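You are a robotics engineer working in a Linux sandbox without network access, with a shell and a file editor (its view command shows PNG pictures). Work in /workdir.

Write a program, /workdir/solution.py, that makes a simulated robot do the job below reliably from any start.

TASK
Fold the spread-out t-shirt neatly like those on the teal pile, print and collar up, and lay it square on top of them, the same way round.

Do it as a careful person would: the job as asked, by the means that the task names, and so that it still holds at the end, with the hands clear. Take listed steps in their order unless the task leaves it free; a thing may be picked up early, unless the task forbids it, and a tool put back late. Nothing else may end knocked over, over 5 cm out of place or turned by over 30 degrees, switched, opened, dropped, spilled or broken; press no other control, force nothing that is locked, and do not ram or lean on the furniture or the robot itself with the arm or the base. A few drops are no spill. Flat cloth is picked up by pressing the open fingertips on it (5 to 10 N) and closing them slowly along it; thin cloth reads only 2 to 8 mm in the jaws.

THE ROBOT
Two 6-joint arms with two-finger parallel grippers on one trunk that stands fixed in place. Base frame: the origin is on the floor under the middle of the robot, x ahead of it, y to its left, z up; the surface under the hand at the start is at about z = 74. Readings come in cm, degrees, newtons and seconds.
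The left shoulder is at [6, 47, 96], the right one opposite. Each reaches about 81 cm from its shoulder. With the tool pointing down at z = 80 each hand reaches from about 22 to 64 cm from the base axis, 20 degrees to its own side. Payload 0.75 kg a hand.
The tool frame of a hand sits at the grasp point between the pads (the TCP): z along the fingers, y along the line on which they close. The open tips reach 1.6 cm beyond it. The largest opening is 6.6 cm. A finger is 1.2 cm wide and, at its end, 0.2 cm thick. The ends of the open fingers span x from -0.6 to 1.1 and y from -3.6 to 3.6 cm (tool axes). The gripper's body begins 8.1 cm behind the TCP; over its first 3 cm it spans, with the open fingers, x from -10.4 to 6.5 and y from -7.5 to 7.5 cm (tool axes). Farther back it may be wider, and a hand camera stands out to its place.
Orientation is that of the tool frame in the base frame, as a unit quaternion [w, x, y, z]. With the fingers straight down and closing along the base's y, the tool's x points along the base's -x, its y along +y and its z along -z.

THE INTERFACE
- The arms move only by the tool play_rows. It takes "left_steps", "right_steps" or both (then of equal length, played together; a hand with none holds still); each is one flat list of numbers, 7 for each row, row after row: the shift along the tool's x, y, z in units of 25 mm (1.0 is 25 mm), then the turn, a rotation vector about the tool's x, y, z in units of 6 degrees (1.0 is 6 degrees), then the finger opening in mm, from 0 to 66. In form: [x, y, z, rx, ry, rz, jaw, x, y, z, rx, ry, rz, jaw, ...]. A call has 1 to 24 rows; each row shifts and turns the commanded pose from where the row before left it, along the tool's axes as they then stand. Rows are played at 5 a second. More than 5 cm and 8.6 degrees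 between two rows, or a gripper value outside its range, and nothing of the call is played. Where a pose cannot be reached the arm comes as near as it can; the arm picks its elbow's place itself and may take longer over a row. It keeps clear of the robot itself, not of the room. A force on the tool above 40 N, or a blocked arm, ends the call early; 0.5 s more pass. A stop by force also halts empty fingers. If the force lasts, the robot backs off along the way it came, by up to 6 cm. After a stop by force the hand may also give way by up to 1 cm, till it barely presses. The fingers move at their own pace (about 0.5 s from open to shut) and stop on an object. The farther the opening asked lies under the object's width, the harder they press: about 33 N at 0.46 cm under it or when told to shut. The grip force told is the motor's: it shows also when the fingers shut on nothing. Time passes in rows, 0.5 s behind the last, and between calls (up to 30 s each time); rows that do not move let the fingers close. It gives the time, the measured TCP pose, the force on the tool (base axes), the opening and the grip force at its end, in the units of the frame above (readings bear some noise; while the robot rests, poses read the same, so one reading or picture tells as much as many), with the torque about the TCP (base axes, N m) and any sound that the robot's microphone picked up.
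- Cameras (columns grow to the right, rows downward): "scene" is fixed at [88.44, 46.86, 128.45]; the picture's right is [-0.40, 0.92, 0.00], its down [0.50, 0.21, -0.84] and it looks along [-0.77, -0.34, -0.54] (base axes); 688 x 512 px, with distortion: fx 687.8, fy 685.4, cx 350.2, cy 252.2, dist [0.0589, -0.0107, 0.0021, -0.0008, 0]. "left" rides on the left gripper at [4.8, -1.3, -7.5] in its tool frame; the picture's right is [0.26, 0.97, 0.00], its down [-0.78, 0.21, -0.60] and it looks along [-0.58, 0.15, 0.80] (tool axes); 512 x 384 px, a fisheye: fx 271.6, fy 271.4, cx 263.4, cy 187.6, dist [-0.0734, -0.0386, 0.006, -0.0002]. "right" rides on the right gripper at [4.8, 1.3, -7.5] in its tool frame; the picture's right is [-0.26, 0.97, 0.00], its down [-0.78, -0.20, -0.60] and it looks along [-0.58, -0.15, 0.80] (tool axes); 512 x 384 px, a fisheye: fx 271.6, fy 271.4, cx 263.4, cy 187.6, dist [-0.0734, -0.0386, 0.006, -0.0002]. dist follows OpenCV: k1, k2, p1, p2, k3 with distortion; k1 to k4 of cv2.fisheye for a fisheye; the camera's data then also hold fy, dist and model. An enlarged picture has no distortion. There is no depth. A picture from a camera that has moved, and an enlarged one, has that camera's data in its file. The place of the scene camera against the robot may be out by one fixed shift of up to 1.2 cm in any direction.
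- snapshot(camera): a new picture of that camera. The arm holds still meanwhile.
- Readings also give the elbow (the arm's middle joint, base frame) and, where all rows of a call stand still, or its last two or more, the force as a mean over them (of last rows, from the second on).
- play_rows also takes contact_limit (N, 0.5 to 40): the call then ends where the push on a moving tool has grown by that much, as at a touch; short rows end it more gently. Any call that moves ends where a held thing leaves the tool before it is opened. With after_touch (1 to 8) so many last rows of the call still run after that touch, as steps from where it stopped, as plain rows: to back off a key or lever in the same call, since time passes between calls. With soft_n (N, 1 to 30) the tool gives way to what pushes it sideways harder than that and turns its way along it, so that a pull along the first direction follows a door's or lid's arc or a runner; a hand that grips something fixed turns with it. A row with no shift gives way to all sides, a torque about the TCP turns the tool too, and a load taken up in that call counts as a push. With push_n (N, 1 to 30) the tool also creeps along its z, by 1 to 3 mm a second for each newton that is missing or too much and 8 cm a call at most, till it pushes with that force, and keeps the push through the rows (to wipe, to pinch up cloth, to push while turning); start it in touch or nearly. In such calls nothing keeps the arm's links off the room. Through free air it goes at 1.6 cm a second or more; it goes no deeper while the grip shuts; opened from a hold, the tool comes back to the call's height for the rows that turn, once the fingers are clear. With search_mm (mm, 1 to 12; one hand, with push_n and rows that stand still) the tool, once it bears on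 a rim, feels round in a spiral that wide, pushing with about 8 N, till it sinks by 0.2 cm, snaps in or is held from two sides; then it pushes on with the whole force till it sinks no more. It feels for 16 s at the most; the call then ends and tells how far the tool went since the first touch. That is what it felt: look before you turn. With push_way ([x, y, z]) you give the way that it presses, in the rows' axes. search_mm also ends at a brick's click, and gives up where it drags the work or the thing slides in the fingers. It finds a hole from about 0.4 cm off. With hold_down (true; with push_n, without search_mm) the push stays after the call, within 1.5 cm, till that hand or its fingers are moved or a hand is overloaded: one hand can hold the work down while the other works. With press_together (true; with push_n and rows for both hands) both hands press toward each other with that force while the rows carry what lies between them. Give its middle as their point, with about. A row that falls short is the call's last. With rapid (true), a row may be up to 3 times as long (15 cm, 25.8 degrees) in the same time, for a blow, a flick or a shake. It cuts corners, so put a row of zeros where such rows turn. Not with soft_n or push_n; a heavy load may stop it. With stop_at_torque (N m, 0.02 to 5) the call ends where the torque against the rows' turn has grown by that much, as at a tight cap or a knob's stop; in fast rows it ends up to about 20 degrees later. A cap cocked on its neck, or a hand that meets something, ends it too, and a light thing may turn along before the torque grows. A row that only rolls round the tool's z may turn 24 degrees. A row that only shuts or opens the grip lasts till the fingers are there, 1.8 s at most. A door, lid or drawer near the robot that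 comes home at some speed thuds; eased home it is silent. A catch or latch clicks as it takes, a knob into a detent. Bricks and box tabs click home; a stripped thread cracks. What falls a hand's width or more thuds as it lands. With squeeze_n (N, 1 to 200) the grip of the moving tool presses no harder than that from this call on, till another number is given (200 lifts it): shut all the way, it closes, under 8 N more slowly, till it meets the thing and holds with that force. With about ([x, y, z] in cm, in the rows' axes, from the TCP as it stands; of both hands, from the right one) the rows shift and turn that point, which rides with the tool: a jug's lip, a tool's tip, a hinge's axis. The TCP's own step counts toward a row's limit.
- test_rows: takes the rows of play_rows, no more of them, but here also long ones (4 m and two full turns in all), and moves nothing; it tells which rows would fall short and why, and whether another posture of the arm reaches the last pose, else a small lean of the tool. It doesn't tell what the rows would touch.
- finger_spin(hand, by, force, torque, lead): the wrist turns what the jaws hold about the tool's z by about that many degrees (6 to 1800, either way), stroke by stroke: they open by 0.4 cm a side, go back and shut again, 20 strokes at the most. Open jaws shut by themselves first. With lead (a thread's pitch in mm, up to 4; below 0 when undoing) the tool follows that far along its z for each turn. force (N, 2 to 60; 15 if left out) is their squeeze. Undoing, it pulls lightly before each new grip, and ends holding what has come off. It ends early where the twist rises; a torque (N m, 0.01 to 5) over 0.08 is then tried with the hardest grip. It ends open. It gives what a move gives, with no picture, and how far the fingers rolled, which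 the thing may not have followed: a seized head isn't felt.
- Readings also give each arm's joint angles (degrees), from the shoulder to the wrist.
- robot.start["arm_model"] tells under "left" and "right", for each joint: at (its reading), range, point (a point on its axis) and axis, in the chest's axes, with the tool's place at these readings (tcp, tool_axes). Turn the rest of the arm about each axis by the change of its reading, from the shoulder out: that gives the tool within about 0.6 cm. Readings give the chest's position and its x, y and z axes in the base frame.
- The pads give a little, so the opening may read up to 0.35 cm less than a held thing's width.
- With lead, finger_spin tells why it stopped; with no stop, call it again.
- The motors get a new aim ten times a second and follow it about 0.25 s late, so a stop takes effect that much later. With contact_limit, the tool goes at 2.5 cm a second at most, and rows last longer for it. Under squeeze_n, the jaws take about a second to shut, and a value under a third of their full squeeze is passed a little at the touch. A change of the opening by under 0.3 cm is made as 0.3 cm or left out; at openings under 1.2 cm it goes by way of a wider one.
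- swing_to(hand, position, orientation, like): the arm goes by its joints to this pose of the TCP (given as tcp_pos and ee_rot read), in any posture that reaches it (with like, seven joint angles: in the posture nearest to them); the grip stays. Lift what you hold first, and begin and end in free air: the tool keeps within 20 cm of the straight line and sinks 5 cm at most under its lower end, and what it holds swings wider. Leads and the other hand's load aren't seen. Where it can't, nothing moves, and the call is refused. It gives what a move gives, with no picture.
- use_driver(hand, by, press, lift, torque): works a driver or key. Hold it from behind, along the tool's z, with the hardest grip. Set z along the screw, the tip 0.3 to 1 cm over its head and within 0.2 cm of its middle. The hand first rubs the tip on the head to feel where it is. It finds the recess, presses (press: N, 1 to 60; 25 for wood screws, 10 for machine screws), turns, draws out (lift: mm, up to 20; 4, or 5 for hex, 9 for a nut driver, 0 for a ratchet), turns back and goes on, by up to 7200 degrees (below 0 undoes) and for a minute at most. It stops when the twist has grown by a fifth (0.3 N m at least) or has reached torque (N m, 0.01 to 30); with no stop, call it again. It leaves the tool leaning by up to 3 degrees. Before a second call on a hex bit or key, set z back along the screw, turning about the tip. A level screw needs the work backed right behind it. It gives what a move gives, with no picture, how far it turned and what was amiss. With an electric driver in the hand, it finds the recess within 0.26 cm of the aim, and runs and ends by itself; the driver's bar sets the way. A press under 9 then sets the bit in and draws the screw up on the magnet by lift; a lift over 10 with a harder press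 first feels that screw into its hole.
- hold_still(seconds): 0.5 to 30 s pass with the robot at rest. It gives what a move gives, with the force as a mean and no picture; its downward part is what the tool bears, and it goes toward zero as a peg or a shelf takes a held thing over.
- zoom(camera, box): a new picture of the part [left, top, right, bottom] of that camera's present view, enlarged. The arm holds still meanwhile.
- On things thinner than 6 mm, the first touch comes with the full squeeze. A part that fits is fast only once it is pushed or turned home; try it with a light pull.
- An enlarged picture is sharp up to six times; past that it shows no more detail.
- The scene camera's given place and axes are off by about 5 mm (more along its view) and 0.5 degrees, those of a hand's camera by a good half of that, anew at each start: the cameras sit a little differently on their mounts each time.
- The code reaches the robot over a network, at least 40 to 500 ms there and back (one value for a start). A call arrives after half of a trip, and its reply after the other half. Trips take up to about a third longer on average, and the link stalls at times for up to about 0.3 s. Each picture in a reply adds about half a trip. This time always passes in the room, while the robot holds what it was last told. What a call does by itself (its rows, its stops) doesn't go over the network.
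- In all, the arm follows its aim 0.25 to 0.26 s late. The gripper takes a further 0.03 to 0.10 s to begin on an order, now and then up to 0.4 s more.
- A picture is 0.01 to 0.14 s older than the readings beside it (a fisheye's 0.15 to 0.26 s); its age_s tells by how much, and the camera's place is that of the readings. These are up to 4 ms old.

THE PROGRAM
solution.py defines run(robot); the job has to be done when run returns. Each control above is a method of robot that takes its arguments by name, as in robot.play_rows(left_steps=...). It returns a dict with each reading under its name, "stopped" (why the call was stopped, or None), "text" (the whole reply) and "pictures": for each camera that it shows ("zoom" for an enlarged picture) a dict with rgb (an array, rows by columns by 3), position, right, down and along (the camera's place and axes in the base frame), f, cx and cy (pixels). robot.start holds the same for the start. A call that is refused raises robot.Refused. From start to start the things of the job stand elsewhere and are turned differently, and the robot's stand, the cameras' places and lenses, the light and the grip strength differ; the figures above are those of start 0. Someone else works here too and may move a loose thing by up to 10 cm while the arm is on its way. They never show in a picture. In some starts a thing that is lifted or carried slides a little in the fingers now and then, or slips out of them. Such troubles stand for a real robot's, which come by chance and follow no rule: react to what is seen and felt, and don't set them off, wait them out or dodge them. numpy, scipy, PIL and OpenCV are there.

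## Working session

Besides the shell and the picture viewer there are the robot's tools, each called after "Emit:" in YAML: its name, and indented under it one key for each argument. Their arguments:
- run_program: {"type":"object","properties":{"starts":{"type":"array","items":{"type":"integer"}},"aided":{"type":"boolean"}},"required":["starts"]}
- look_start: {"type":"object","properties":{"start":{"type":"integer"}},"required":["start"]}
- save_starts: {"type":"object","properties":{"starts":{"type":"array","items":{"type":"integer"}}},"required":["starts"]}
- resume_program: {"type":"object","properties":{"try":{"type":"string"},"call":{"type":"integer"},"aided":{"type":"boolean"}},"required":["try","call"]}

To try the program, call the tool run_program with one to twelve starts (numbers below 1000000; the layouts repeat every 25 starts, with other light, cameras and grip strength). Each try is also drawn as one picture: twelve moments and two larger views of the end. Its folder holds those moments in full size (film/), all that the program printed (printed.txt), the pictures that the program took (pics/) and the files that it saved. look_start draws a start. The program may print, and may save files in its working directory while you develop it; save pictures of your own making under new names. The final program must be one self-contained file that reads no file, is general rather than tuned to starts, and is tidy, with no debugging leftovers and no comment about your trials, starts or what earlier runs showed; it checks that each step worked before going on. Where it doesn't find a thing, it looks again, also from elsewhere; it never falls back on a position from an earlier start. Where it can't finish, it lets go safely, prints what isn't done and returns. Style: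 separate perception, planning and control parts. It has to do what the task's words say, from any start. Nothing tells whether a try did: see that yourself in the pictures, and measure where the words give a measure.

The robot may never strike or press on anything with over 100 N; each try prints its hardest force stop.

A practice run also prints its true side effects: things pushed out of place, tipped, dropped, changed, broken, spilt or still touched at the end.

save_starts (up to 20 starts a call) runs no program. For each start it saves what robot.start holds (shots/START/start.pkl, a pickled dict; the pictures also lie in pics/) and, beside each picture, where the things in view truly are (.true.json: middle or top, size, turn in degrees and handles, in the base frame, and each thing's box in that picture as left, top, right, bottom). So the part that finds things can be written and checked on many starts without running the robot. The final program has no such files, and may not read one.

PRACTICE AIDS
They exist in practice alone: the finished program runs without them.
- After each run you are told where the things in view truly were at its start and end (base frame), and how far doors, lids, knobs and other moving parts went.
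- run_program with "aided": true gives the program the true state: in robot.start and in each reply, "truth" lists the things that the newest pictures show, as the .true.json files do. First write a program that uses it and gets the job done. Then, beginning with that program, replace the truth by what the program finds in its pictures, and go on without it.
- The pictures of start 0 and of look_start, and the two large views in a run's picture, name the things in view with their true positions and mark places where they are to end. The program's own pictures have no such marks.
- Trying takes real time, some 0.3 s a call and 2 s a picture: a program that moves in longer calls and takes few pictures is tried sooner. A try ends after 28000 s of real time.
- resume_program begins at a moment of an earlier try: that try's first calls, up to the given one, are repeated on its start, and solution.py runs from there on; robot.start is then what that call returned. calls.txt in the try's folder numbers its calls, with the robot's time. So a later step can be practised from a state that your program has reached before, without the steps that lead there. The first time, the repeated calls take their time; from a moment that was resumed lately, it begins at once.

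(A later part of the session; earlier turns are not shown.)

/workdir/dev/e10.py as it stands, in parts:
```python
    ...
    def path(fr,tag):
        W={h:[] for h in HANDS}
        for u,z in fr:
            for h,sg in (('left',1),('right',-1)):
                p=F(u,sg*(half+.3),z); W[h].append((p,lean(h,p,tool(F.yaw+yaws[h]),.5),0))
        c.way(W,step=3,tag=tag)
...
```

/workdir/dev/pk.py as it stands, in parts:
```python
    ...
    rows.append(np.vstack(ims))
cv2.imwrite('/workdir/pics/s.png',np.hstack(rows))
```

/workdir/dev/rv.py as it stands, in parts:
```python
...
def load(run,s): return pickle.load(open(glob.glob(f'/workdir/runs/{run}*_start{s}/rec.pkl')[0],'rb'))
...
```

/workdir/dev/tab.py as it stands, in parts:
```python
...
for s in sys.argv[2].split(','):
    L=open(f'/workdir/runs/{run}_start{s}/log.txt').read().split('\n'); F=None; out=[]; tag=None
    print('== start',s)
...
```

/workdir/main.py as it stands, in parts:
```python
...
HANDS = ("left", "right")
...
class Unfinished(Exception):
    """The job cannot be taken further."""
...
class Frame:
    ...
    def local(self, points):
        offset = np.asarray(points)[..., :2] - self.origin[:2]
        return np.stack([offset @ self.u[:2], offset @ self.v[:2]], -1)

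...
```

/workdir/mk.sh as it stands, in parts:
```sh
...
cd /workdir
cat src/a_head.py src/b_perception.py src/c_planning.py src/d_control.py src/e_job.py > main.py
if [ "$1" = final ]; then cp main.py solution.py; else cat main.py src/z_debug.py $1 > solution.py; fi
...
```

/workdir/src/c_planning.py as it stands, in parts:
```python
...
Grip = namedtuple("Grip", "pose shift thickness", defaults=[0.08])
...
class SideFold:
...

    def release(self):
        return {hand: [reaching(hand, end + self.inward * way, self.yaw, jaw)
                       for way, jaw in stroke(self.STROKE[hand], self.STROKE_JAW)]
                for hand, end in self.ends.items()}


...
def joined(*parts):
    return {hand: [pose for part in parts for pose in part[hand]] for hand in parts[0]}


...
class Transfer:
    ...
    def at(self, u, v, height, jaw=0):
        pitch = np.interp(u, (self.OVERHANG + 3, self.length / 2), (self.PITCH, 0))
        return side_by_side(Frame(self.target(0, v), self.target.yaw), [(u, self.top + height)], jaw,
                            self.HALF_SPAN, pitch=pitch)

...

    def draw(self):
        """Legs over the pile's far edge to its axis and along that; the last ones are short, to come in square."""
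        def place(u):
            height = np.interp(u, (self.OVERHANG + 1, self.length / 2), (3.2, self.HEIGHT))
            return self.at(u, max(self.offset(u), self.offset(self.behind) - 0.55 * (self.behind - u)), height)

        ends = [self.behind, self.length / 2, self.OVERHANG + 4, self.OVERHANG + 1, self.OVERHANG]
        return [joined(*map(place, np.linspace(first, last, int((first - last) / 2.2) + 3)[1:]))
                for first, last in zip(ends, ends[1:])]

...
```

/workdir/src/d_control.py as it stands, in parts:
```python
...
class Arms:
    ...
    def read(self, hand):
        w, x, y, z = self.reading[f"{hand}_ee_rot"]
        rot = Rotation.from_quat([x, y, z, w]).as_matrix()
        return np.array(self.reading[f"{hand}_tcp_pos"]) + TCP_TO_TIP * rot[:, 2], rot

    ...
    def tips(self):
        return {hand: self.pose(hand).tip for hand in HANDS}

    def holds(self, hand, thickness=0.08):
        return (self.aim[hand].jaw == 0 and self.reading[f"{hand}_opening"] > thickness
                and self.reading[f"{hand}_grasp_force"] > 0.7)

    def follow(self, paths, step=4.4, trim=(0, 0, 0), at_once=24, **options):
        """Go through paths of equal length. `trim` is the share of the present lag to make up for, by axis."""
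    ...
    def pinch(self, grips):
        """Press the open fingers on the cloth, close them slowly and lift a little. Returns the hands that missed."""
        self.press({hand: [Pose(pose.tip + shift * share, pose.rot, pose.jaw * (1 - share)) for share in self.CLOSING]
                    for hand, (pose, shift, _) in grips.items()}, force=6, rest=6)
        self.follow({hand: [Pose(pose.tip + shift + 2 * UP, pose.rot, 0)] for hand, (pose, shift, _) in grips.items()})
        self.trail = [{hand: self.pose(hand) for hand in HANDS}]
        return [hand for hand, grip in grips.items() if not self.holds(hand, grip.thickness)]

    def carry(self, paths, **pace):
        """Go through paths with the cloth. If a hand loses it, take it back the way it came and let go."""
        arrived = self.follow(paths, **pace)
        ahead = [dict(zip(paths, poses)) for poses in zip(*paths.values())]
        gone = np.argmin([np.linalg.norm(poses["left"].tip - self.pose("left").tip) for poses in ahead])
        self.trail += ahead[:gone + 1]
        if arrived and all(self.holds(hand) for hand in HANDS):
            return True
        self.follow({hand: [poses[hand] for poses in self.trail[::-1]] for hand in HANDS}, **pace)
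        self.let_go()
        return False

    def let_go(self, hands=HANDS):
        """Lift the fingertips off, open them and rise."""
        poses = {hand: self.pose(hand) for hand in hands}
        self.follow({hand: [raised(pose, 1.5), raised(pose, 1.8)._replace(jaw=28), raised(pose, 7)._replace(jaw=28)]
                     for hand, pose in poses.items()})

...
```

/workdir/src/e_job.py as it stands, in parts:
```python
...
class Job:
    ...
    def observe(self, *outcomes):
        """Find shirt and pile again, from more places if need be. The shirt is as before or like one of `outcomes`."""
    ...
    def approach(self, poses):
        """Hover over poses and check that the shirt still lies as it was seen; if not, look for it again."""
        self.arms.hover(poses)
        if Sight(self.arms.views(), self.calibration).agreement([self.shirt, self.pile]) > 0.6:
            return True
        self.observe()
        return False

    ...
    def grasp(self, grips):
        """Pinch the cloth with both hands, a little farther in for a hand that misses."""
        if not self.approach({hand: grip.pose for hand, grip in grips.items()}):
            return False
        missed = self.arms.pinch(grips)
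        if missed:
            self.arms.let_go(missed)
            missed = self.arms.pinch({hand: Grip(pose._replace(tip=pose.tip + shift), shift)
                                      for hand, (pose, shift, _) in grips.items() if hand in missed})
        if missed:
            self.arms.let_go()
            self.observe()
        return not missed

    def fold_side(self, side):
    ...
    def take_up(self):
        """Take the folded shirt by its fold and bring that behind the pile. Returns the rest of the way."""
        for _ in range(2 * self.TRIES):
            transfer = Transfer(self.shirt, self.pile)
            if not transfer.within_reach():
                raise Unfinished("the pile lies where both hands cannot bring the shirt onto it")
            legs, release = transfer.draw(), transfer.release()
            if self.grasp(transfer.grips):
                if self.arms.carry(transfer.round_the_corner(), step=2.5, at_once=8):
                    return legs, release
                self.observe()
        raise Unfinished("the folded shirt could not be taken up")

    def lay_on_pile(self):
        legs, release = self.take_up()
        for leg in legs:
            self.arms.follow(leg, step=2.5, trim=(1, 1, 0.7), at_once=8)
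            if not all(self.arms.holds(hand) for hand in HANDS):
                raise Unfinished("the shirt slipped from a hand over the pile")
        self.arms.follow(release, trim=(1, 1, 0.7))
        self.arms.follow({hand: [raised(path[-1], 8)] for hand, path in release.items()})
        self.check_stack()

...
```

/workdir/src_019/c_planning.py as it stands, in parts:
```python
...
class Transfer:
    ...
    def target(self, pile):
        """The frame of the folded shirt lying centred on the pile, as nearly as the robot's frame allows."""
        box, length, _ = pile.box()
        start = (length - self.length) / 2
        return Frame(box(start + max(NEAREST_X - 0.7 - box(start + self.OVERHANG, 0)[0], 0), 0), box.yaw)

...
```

View /workdir/pics/s_odd.png

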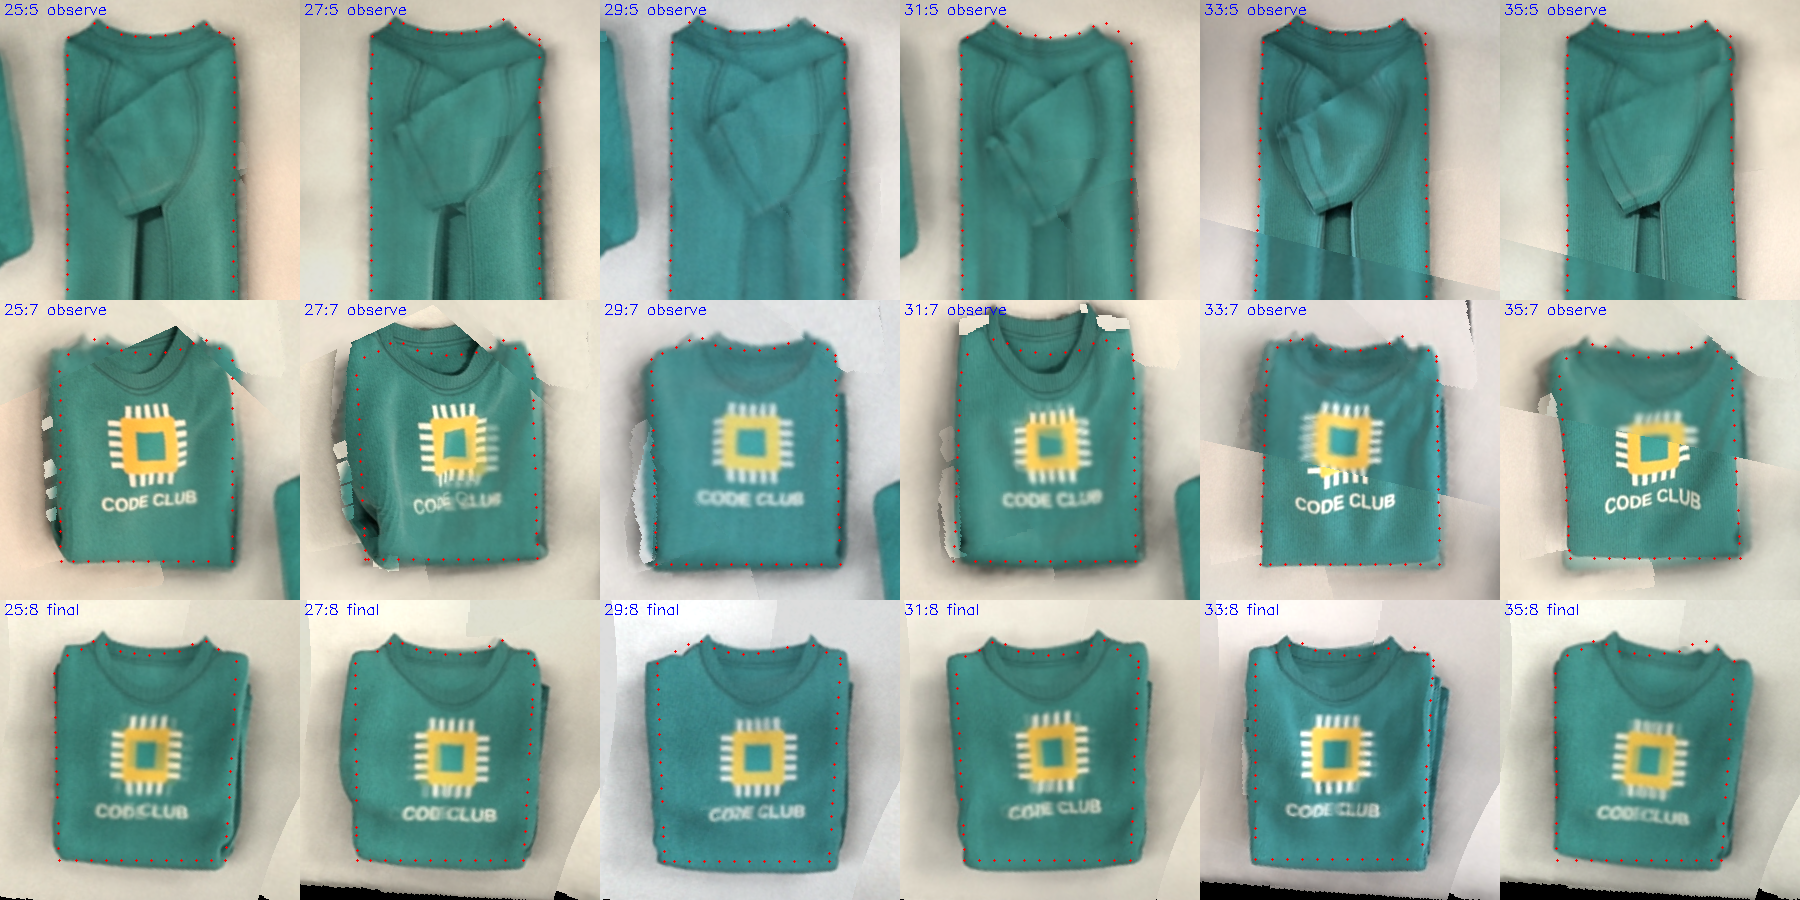

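View /workdir/pics/s_even.png

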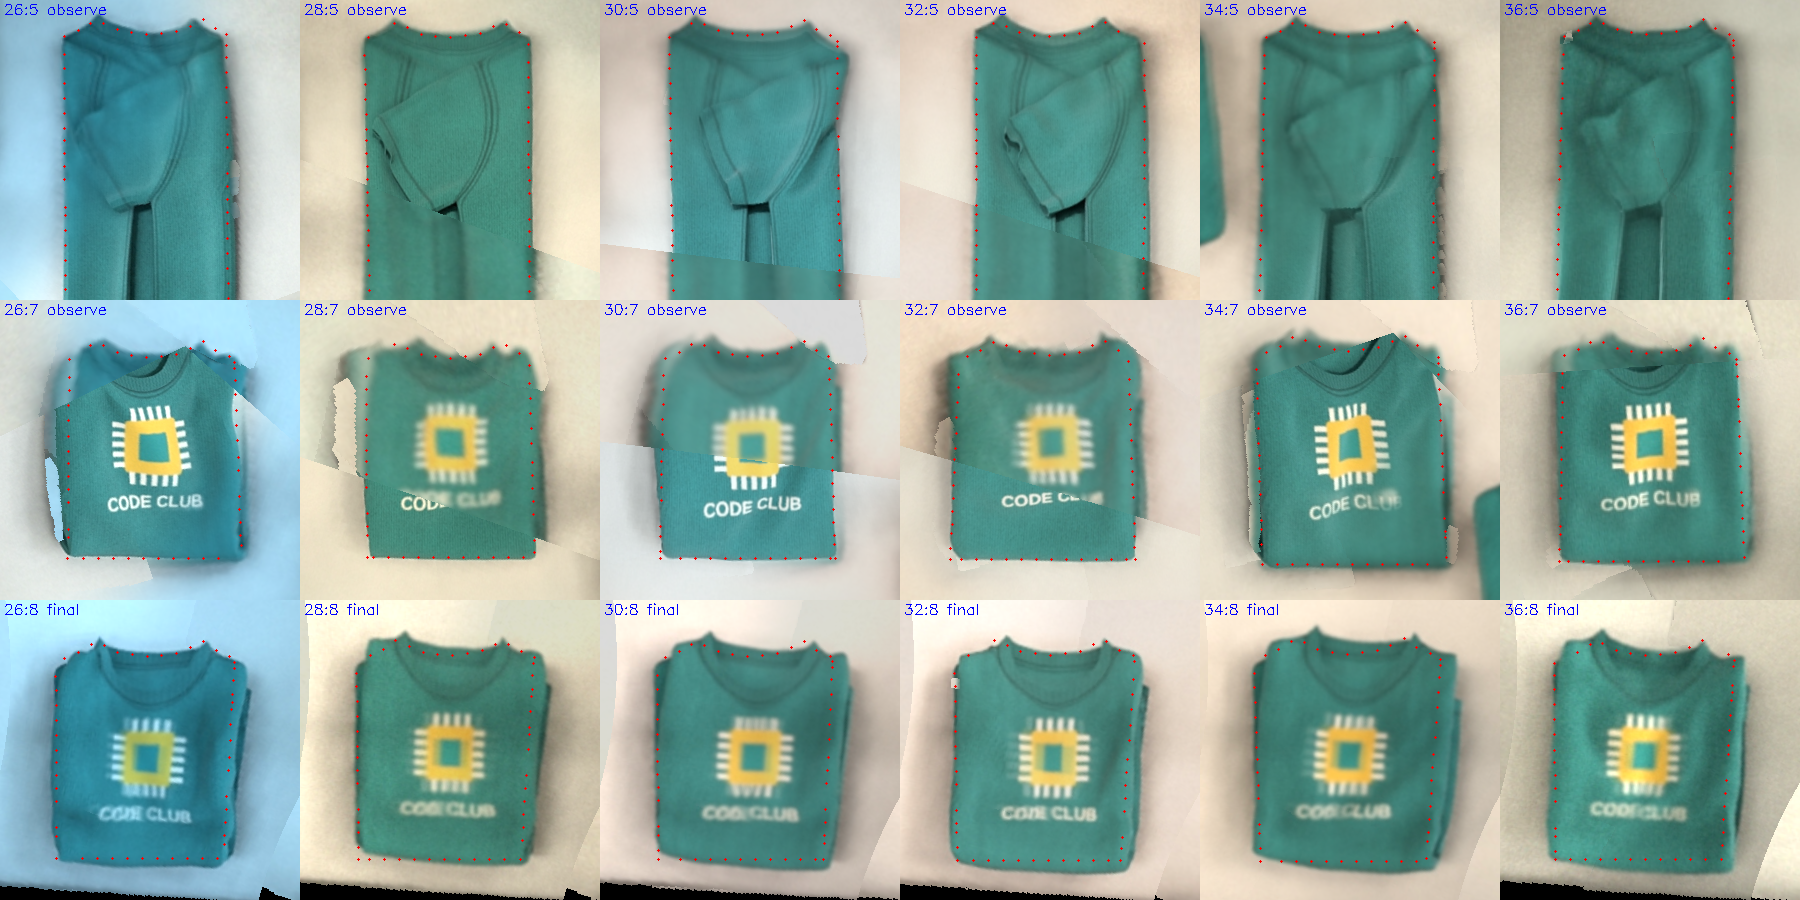

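```bash
cd /workdir && python3 - <<'E'
import cv2, numpy as np, glob
ims=[]
for s in range(25,37):
    im=cv2.imread(f'runs/029_start{s}/film.png'); 
    if s==25: print(im.shape)
    ims.append(im)
print([glob.glob(f'runs/029_start25/pics/*')[-6:]])
E
cat runs/029_start25/printed.txt
```

```text
(1000, 1280, 3)
[['runs/029_start25/pics/000_right.json', 'runs/029_start25/pics/008_right.png', 'runs/029_start25/pics/019_scene.png', 'runs/029_start25/pics/120_left.json', 'runs/029_start25/pics/092_scene.json', 'runs/029_start25/pics/069_right.png']]
The shirt is folded and lies on the pile.
```

View /workdir/runs/029_start27/film.png

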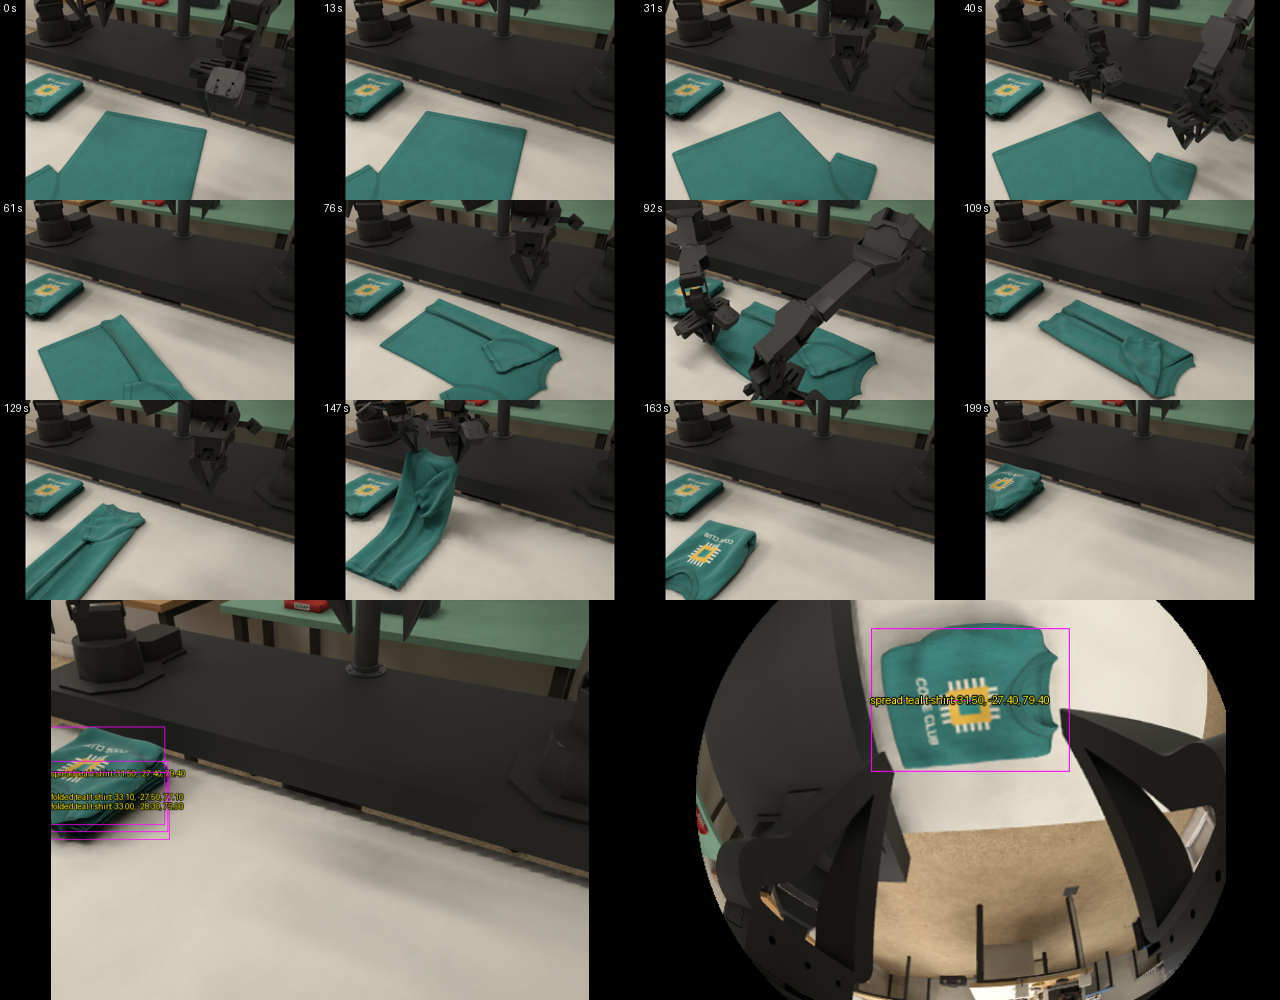

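```bash
cd /workdir && cat > dev/fin.py <<'E'
"""fin.py run starts: final scene crop and the two right-camera pictures"""
import sys, cv2, numpy as np, glob
run=sys.argv[1]; cols=[]
for s in sys.argv[2].split(','):
    d=f'/workdir/runs/{run}_start{s}'
    f=cv2.imread(sorted(glob.glob(d+'/film/*.png'))[-1])
    def crop(im,side):
        b,g,r=cv2.GaussianBlur(im,(0,0),1).astype(float).transpose(2,0,1)
        lo,hi=np.percentile(r,(90,98)); m=(r>=lo)&(r<=hi); k=[np.median(c[m]) for c in (b,g,r)]
        b,g,r=b*186/k[0],g*200/k[1],r*208/k[2]
        t=(np.minimum(g-r,1.5*(b-r))/(g+r+20)>.16).astype(np.uint8)
        t=cv2.morphologyEx(t,cv2.MORPH_OPEN,np.ones((7,7),np.uint8))
        n,l,st,c=cv2.connectedComponentsWithStats(t)
        i=1+st[1:,4].argmax(); x,y,w,h,_=st[i]
        return cv2.resize(cv2.getRectSubPix(im,(side,side),(x+w/2,y+h/2)),(300,300),interpolation=cv2.INTER_CUBIC)
    P=sorted(glob.glob(d+'/pics/*_right.png'))[-2:]
    col=np.vstack([crop(f,200)]+[crop(cv2.imread(p),230) for p in P])
    cv2.putText(col,s,(3,16),0,.6,(0,0,255),2); cols.append(col)
cv2.imwrite('/workdir/pics/s.png',np.hstack(cols))
E
python3 dev/fin.py 029 25,27,29,31,33,35 && cp pics/s.png pics/s_odd.png; python3 dev/fin.py 029 26,28,30,32,34,36 && cp pics/s.png pics/s_even.png
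```

```text
Traceback (most recent call last):
  File "/workdir/dev/fin.py", line 17, in <module>
    col=np.vstack([crop(f,200)]+[crop(cv2.imread(p),230) for p in P])
                   ~~~~^^^^^^^
  File "/workdir/dev/fin.py", line 14, in crop
    i=1+st[1:,4].argmax(); x,y,w,h,_=st[i]
        ~~~~~~~~~~~~~~~^^
ValueError: attempt to get argmax of an empty sequence
```

View /workdir/pics/s_odd.png

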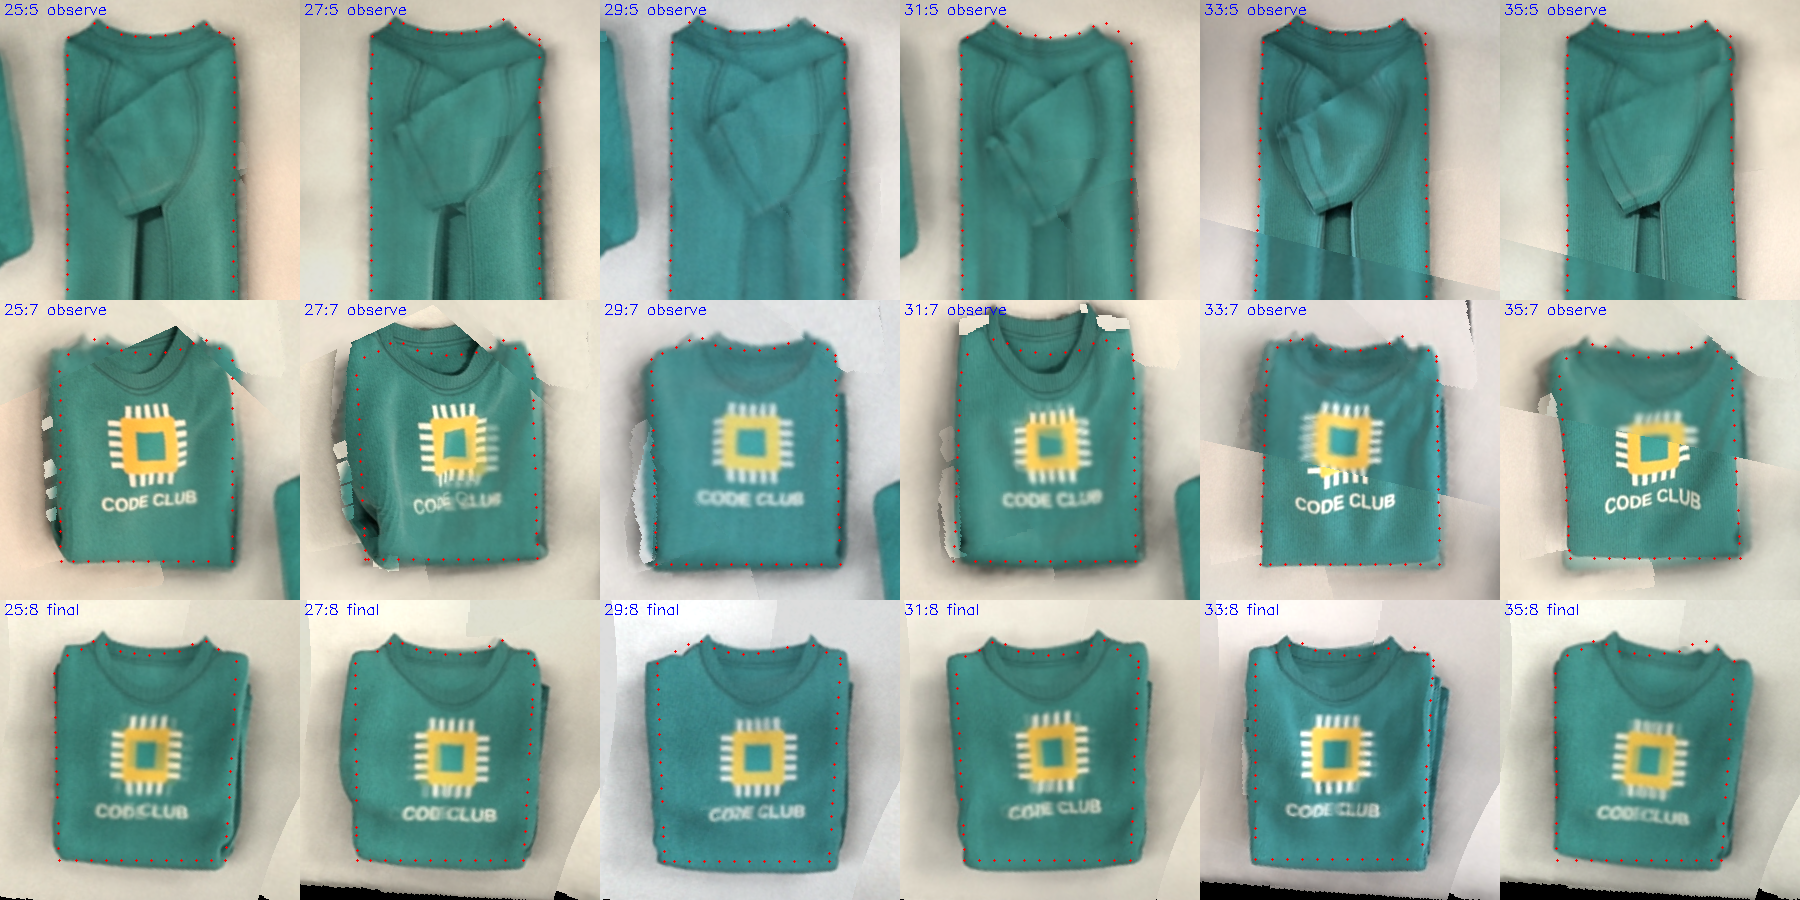

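View /workdir/pics/s_even.png

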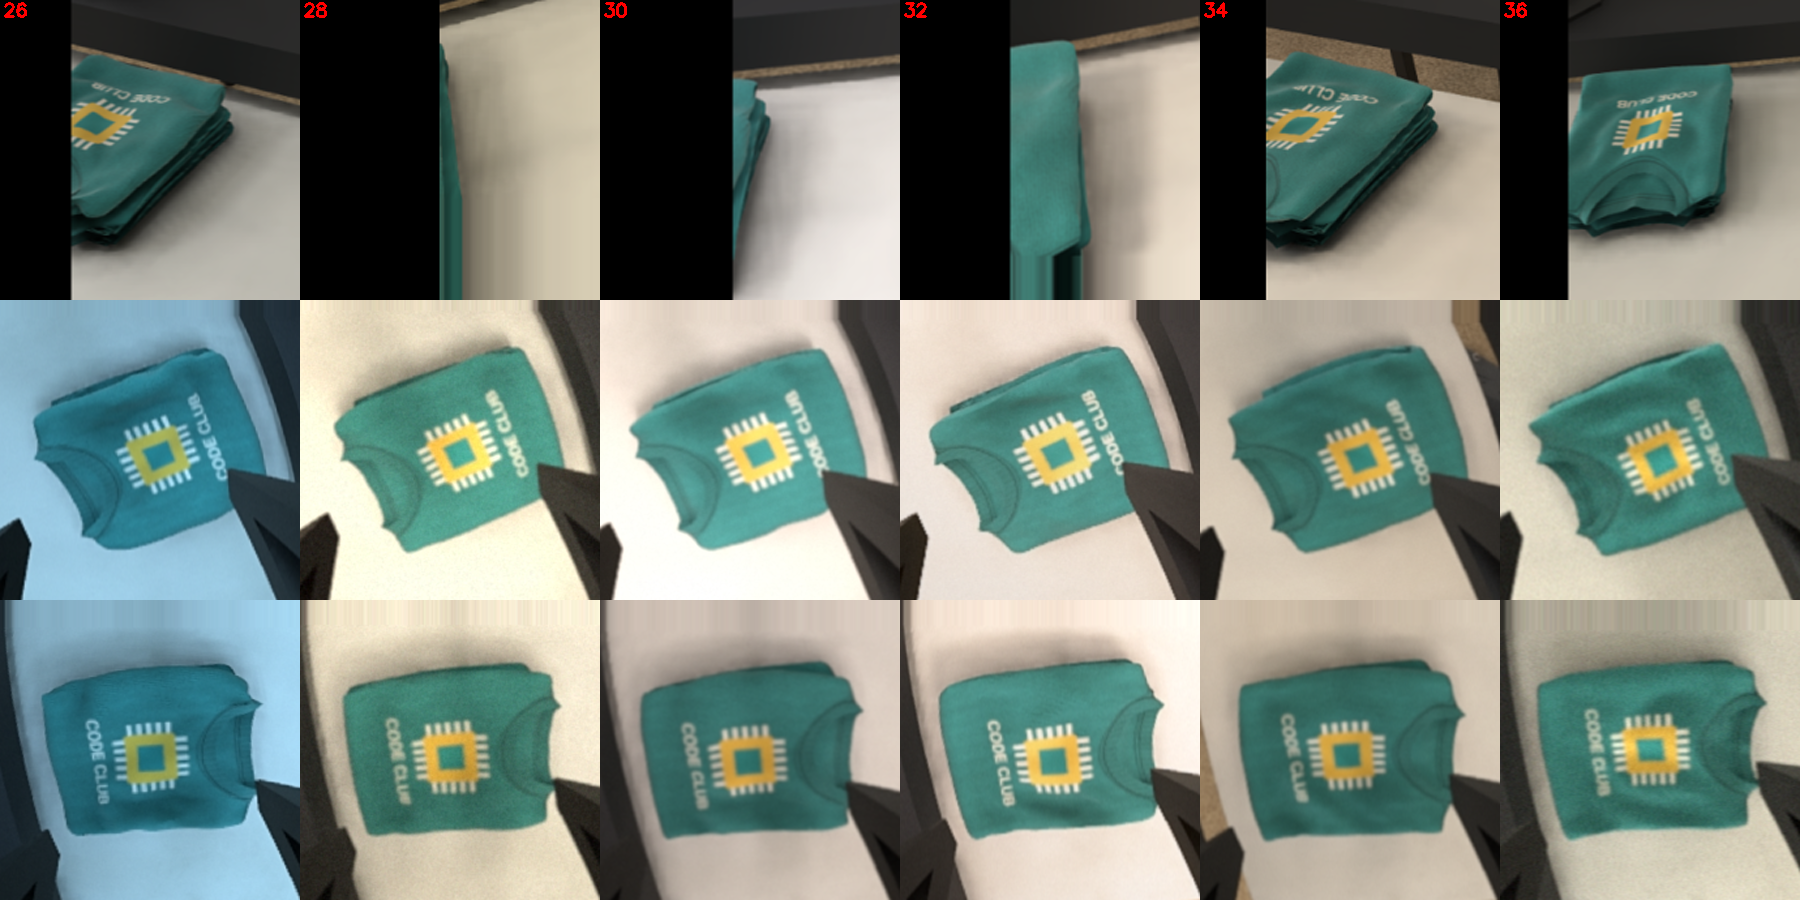

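```bash
cd /workdir && grep -h -E "left the tool" runs/*/log.txt | cut -c1-260 | sed 's/^\[[0-9]* t=[0-9.]* real=[0-9]*\]//' | sort | uniq -c | sort -rn | head -20; grep -h "STATE survey" runs/029*/log.txt | cut -c1-200; sed -n 1,400p runs/029_start26/log.txt | grep -E "^\[" | awk '{print $1,$2,$4,$5}' | tr '\n' ';'; cat dev/mock.py | head -60
```

```text
      2  close stopped in row 3 (left hand): the held thing left the tool; the commanded pose is now the measured one
      2     >> stopped in row 3 (left hand): the held thing left the tool; the commanded pose is now the measured one
STATE survey shots=9 pose=[25.2 14.4  8.8] size=0.993 h=0.3 folds=[ 99.  99.  99.  99. -99. -99.] sup=1.00/1.00 miss=-0.8..0.4 pile=[ 38.5 -23. ] 2.7
STATE survey shots=9 pose=[21.7 13.5  1.2] size=0.999 h=0.3 folds=[ 99.  99.  99.  99. -99. -99.] sup=1.00/1.00 miss=-0.6..0.7 pile=[ 33.  -28.6] 2.3
STATE survey shots=9 pose=[26.6 11.1 10.9] size=0.999 h=0.3 folds=[ 99.  99.  99.  99. -99. -99.] sup=1.00/1.00 miss=-0.5..0.7 pile=[ 33.4 -28.8] 2.7
STATE survey shots=9 pose=[18.6 14.5 -0.3] size=0.993 h=0.3 folds=[ 99.  99.  99.  99. -99. -99.] sup=1.00/1.00 miss=-0.9..0.5 pile=[ 33.3 -28.3] 2.1
STATE survey shots=9 pose=[26.8 16.  10.7] size=1.002 h=0.3 folds=[ 99.  99.  99.  99. -99. -99.] sup=1.00/1.00 miss=-0.6..0.4 pile=[ 38.3 -23.3] 2.5
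STATE survey shots=9 pose=[22.  16.7 -3.3] size=0.998 h=0.3 folds=[ 99.  99.  99.  99. -99. -99.] sup=1.00/1.00 miss=-0.7..0.4 pile=[ 33.9 -28.4] 2.6
STATE survey shots=9 pose=[27.1 24.4 -6.1] size=0.994 h=0.3 folds=[ 99.  99.  99.  99. -99. -99.] sup=1.00/1.00 miss=-0.7..0.6 pile=[ 38.8 -23.1] 2.8
STATE survey shots=9 pose=[19.3 13.6 -0.5] size=0.995 h=0.3 folds=[ 99.  99.  99.  99. -99. -99.] sup=1.00/1.00 miss=-0.7..0.5 pile=[ 33.3 -28.6] 3.1
STATE survey shots=9 pose=[22.2 12.4 -0.3] size=1.001 h=0.3 folds=[ 99.  99.  99.  99. -99. -99.] sup=1.00/1.00 miss=-0.7..0.6 pile=[ 33.5 -28.4] 2.9
STATE survey shots=9 pose=[26.1 17.3  7.5] size=0.996 h=0.3 folds=[ 99.  99.  99.  99. -99. -99.] sup=1.00/1.00 miss=-0.9..0.5 pile=[ 38.1 -23.5] 2.3
STATE survey shots=9 pose=[20.5 19.3 -5. ] size=0.997 h=0.3 folds=[ 99.  99.  99.  99. -99. -99.] sup=1.00/1.00 miss=-0.5..0.7 pile=[ 33.1 -28.2] 2.4
STATE survey shots=9 pose=[21.6 12.5  2.7] size=0.999 h=0.3 folds=[ 99.  99.  99.  99. -99. -99.] sup=1.00/1.00 miss=-0.6..0.6 pile=[ 33.8 -28.3] 1.9
[1 t=2.5 travel<look_from<survey rows=9;[5 t=7.7 travel<look_from<survey rows=20;[9 t=11.6 travel<look_from<survey rows=13;[13 t=17.3 travel<hover<approach rows=12;[14 t=18.5 hover<approach<slide_to rows=3;[18 t=20.4 press<slide_to<fold_side rows=3;[19 t=25.4 press<slide_to<fold_side rows=22;[20 t=29.3 travel<look_from<observe rows=16;[24 t=33.1 travel<look_from<observe rows=13;[28 t=37.0 travel<hover<approach rows=11;[29 t=38.3 hover<approach<grasp rows=3;[33 t=40.1 press<pinch<grasp rows=3;[34 t=43.6 press<pinch<grasp rows=14;[35 t=44.4 pinch<grasp<fold_side rows=1;[36 t=47.5 carry<fold_side<run rows=12;[37 t=49.3 fold_side<run rows=6;[38 t=54.4 travel<look_from<observe rows=22;[42 t=58.2 travel<look_from<observe rows=13;[46 t=62.0 travel<hover<approach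 rows=10;[47 t=63.2 hover<approach<slide_to rows=3;[51 t=65.1 press<slide_to<fold_side rows=3;[52 t=69.8 press<slide_to<fold_side rows=20;[53 t=72.8 travel<look_from<observe rows=12;[57 t=76.7 travel<look_from<observe rows=13;[61 t=81.0 travel<hover<approach rows=14;[62 t=82.2 hover<approach<grasp rows=3;[66 t=84.0 press<pinch<grasp rows=3;[67 t=87.5 press<pinch<grasp rows=14;[68 t=88.3 pinch<grasp<fold_side rows=1;[69 t=91.4 carry<fold_side<run rows=12;[70 t=93.2 fold_side<run rows=6;[71 t=98.7 travel<look_from<observe rows=24;[72 t=99.7 travel<look_from<observe rows=2;[76 t=103.6 travel<look_from<observe rows=13;[80 t=107.9 travel<hover<approach rows=13;[81 t=109.2 hover<approach<slide_to rows=3;[85 t=111.0 press<slide_to<fold_across rows=3;[86 t=116.6 press<slide_to<fold_across rows=24;[87 t=118.4 press<slide_to<fold_across rows=6;[88 t=122.3 travel<look_from<observe rows=16;[92 t=126.1 travel<look_from<observe rows=13;[96 t=130.5 travel<hover<approach rows=12;[97 t=131.8 hover<approach<grasp rows=3;[101 t=133.6 press<pinch<grasp rows=3;[102 t=137.1 press<pinch<grasp rows=14;[103 t=137.9 pinch<grasp<fold_across rows=1;[104 t=140.0 carry<fold_across<run rows=7;[108 t=144.7 carry<fold_across<run rows=17;[109 t=146.6 fold_across<run rows=6;[110 t=151.5 travel<look_from<observe rows=21;[114 t=155.3 travel<look_from<observe rows=13;[118 t=160.4 travel<hover<approach rows=16;[119 t=161.6 hover<approach<grasp rows=3;[123 t=163.5 press<pinch<grasp rows=3;[124 t=166.9 press<pinch<grasp rows=14;[125 t=167.8 pinch<grasp<take_up rows=1;[126 t=170.0 carry<take_up<lay_on_pile rows=8;[127 t=171.2 carry<take_up<lay_on_pile rows=3;[128 t=173.3 lay_on_pile<run rows=7;[129 t=174.7 lay_on_pile<run rows=3;[130 t=176.0 lay_on_pile<run rows=3;[131 t=177.0 lay_on_pile<run rows=2;[132 t=178.7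 lay_on_pile<run rows=4;[133 t=179.9 lay_on_pile<run rows=2;[134 t=185.2 travel<look_from<check_stack rows=23;[136 t=190.8 travel<look_from<check_stack rows=24;import sys,pickle,os; sys.path.insert(0,'/workdir/dev'); os.makedirs('/tmp/mock',exist_ok=True); os.chdir('/tmp/mock')
src=open('/workdir/solution.py').read(); exec(src)
import base as B
def orth(M): u,_,vt=np.linalg.svd(M); return u@vt
MP={'left':np.array([4.8,-1.3,-7.5]),'right':np.array([4.8,1.3,-7.5])}
MR={'left':orth(np.array([[.26,.97,0],[-.78,.21,-.6],[-.58,.15,.8]]).T),'right':orth(np.array([[-.26,.97,0],[-.78,-.2,-.6],[-.58,-.15,.8]]).T)}
ST=pickle.load(open('/workdir/runs/006_start0/shots.pkl','rb'))[0]
BOX=np.array([(x,y,z) for x in np.linspace(-10.4,6.5,8) for y in np.linspace(-7.5,7.5,7) for z in (-8.1,-11.1,-15)])
class Mock:
    class Refused(Exception): pass
    def __init__(s,shirt,pile):
        s.p={h:np.array(ST[h+'_tcp_pos'],float) for h in HANDS}; s.R={h:B.qmat(ST[h+'_ee_rot']) for h in HANDS}; s.j={h:66 for h in HANDS}; s.t=0; s.shirt=shirt; s.pile=pile; s.held={h:0 for h in HANDS}; s.n=0
        s.start=s.read(); s.start['pictures']={c:s.pic(c) for c in ST['pictures']}
    def read(s):
        r={'stopped':None,'text':'','time_s':s.t}
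        for h in HANDS:
            q=Rotation.from_matrix(s.R[h]).as_quat(); J=B.ik(h,s.p[h]+1.6*s.R[h][:,2],s.R[h])
            r.update({h+'_tcp_pos':list(s.p[h]),h+'_ee_rot':[q[3],*q[:3]],h+'_opening':max(s.j[h]/10,s.held[h]),h+'_force':[0,0,0],h+'_grasp_force':30,h+'_joint angles':[0]*6 if J is None else J})
        return r
    def pic(s,c):
        p=dict(ST['pictures'][c])
        if c in HANDS:
            M=s.R[c]@MR[c]; p.update(position=s.p[c]+s.R[c]@MP[c],right=M[:,0],down=M[:,1],along=M[:,2])
        H,W=p['rgb'].shape[:2]; uv=np.stack(np.meshgrid(np.arange(0,W,2.)+.5,np.arange(0,H,2.)+.5),-1).reshape(-1,1,2)
        K=np.array([[p['f'],0,p['cx']],[0,p['fy'],p['cy']],[0,0,1]]); xy=(cv2.fisheye.undistortPoints if c in HANDS else cv2.undistortPoints)(uv,K,np.array(p['dist'],float)).reshape(-1,2)
        d=np.c_[xy,np.ones(len(xy))]@np.array([p['right'],p['down'],p['along']]); d[:,2]=np.minimum(d[:,2],-.01); o=np.tile(p['position'],(len(d),1))
        j=_JOB[0] if _JOB else None; g=j.shirt if j and j.width else s.shirt
        m=np.minimum(g.miss(o,d),s.pile.miss(o,d))<0; im=np.where(m[:,None],[35,120,110],[200,198,195])
        if j and j.width and g.start>0: im[np.linalg.norm(strike(o,d,g.top)[:,:2]-g.middle[:2],axis=1)<4]=[240,200,80]
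        im[np.linalg.norm(strike(o,d,s.pile.top)[:,:2]-s.pile.middle[:2]+(2,0),axis=1)<4]=[240,200,80]
        im=cv2.resize(im.reshape(H//2,W//2,3).astype(np.uint8),(W,H))
        if c in HANDS: im[ST['pictures'][c]['rgb'].max(2)<60]=20
        p['rgb']=im; return p
    def snapshot(s,camera): return {'pictures':{camera:s.pic(camera)}}
    def play_rows(s,**k):
        s.n+=1; n=max(len(k.get(h+'_steps',[])) for h in HANDS)//7; assert 1<=n<=24; w=set(); s.t+=n/5+.5; gap=99; low=99
        for i in range(n):
            for h in HANDS:
                if h+'_steps' not in k: continue
                r=np.array(k[h+'_steps'][7*i:7*i+7]); assert np.linalg.norm(r[:3])<=2 and np.linalg.norm(r[3:6])*6<=8.6 and 0<=r[6]<=66
                s.p[h]=s.p[h]+s.R[h]@r[:3]*2.5; s.R[h]=s.R[h]@turn(r[3:6]*6)
                if r[6]>0: s.held[h]=0
                elif s.j[h]>0 and 'push_n' in k: s.held[h]=.3
                s.j[h]=r[6]; tip=s.p[h]+1.6*s.R[h][:,2]; q=B.ik(h,tip,s.R[h])
                if q is None or q[1]>69 or q[4]>124 or abs(q[5])>170 or tip[0]<22: w.add(f'{h} limit {tip.round(0)}')
            a,b=[s.p[h]+BOX@s.R[h].T for h in HANDS]; gap=min(gap,np.linalg.norm(a[:,None]-b,axis=2).min()); ab=np.r_[a,b]
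            low=min(low,(ab[:,2]-np.where(s.pile.distance(ab)<1,s.pile.top,74)).min())
        if w or gap<3 or low<3.5: print('call',s.n,'gap %.1f low %.1f'%(gap,low),list(w)[:2],s.p['left'].round(0),s.p['right'].round(0))
        return s.read()
_obs=Job.observe
def _o(j,*a):
    if a: j.shirt=a[-1].copy()
    _obs(j,*a)
Job.observe=_o
for sh,pl in (((25,14,8),(38.1,-22.5)),((18.5,20,-6),(33.1,-27.5))):
    _JOB.clear(); pile=folded(1,17.8,22,3.9); pile.place(Frame((pl[0]-(pile.start+pile.length)/2,pl[1]),0))
    m=Mock(Garment().place(Frame(sh[:2],sh[2])),pile); run(m); print('time',m.t,'calls',m.n)
```

```bash
cd /workdir && cp -r src src_029 && python3 - <<'E'
import re
def sub(path, old, new):
    s=open(path).read(); assert s.count(old)==1,(path,old,s.count(old)); open(path,'w').write(s.replace(old,new))
sub('src/d_control.py','''    def carry(self, paths, **pace):''','''    def take(self, grips):
        """Pinch the cloth, once more and a little farther in with a hand that misses. Returns whether all hold it."""
        missed = self.pinch(grips)
        if missed:
            self.let_go(missed)
            missed = self.pinch({hand: Grip(pose._replace(tip=pose.tip + shift), shift)
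                                 for hand, (pose, shift, _) in grips.items() if hand in missed})
        return not missed

    def carry(self, paths, **pace):''')
sub('src/e_job.py','''        """Pinch the cloth with both hands, a little farther in for a hand that misses."""
        if not self.approach({hand: grip.pose for hand, grip in grips.items()}):
            return False
        missed = self.arms.pinch(grips)
        if missed:
            self.arms.let_go(missed)
            missed = self.arms.pinch({hand: Grip(pose._replace(tip=pose.tip + shift), shift)
                                      for hand, (pose, shift, _) in grips.items() if hand in missed})
        if missed:
            self.arms.let_go()
            self.observe()
        return not missed
''','''        """Take the cloth with both hands. If it has moved or a hand misses it, look for it again instead."""
        if not self.approach({hand: grip.pose for hand, grip in grips.items()}):
            return False
        if self.arms.take(grips):
            return True
        self.arms.let_go()
        self.observe()
        return False
''')
sub('src/e_job.py','''        """Take the folded shirt by its fold and bring that behind the pile. Returns the rest of the way."""''','''        """Take the folded shirt by its fold and bring that behind the pile."""''')
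sub('src/e_job.py','''            legs, release = transfer.draw(), transfer.release()
''','')
sub('src/e_job.py','return legs, release','return transfer')
sub('src/e_job.py','''    def lay_on_pile(self):
        legs, release = self.take_up()
        for leg in legs:
            self.arms.follow(leg, step=2.5, trim=(1, 1, 0.7), at_once=8)
            if not all(self.arms.holds(hand) for hand in HANDS):
                raise Unfinished("the shirt slipped from a hand over the pile")
        self.arms.follow(release, trim=(1, 1, 0.7))
''','''    def draw(self, transfer):
        """Draw the shirt over the pile. If a hand loses it, the fold is set down and that hand takes it again."""
        for _ in range(self.TRIES):
            for leg in transfer.draw(self.arms.tips()):
                self.arms.follow(leg, step=2.5, trim=(1, 1, 0.7), at_once=8)
                lost = [hand for hand in HANDS if not self.arms.holds(hand)]
                if lost:
                    break
            else:
                return
            lowering, grips = transfer.set_down(self.arms.tips())
            self.arms.follow(lowering)
            self.arms.let_go(lost)
            if not self.arms.take({hand: grips[hand] for hand in lost}):
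                break
        raise Unfinished("the shirt slipped from a hand over the pile")

    def lay_on_pile(self):
        transfer = self.take_up()
        self.draw(transfer)
        release = transfer.release()
        self.arms.follow(release, trim=(1, 1, 0.7))
''')
sub('src/c_planning.py','''    def draw(self):
        """Legs over the pile's far edge to its axis and along that; the last ones are short, to come in square."""
''','''    def place_of(self, tips):
        return self.target.local(list(tips.values())).mean(0)

    def draw(self, tips):
        """Legs over the pile's far edge to its axis and along that; the last ones are short, to come in square."""
''')
sub('src/c_planning.py','''        ends = [self.behind, self.length / 2, self.OVERHANG + 4, self.OVERHANG + 1, self.OVERHANG]
''','''        start = np.clip(self.place_of(tips)[0], self.OVERHANG + 0.5, self.behind)
        ends = [start] + [u for u in (self.length / 2, *np.add(self.OVERHANG, (4, 1, 0))) if u < start]
''')
sub('src/c_planning.py','''    def release(self):
        return joined(*[self.at(''','''    def set_down(self, tips):
        """The way down to the pile from where the hands are, and grips on the fold as it then lies."""
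        u, v = self.place_of(tips)
        u = max(u - 1.5, self.OVERHANG)
        poses = self.at(u, v, 1.3, self.JAW)
        return self.at(u, v, 3.2), {hand: Grip(path[0], self.target.u * 0.9) for hand, path in poses.items()}

    def release(self):
        return joined(*[self.at(''')
E
python3 - <<'E'
import pickle
for s in range(25,37):
    st,rec=pickle.load(open(f'/workdir/runs/029_start{s}/rec.pkl','rb')); print(s, st['left_tcp_pos'], st['right_tcp_pos'])
E
```

```text
25 [33.24, 25.34, 106.43] [35.25, 0.47, 96.42]
26 [33.12, 30.85, 99.25] [34.98, -4.2, 101.46]
27 [42.73, 36.42, 97.06] [28.27, -5.73, 104.65]
28 [39.48, 33.08, 98.35] [28.51, -4.23, 105.06]
29 [41.87, 42.57, 97.64] [28.82, -1.13, 101.28]
30 [38.13, 34.84, 100.53] [34.83, -5.12, 97.07]
31 [34.11, 28.68, 101.63] [34.95, -4.76, 100.8]
32 [35.16, 22.61, 103.71] [28.19, -6.0, 102.78]
33 [35.39, 22.25, 105.77] [34.72, -5.81, 97.27]
34 [35.87, 28.11, 98.16] [28.85, -1.16, 106.13]
35 [40.51, 37.37, 107.04] [28.34, -5.64, 104.35]
36 [36.91, 31.29, 102.03] [34.8, -5.57, 99.42]
```

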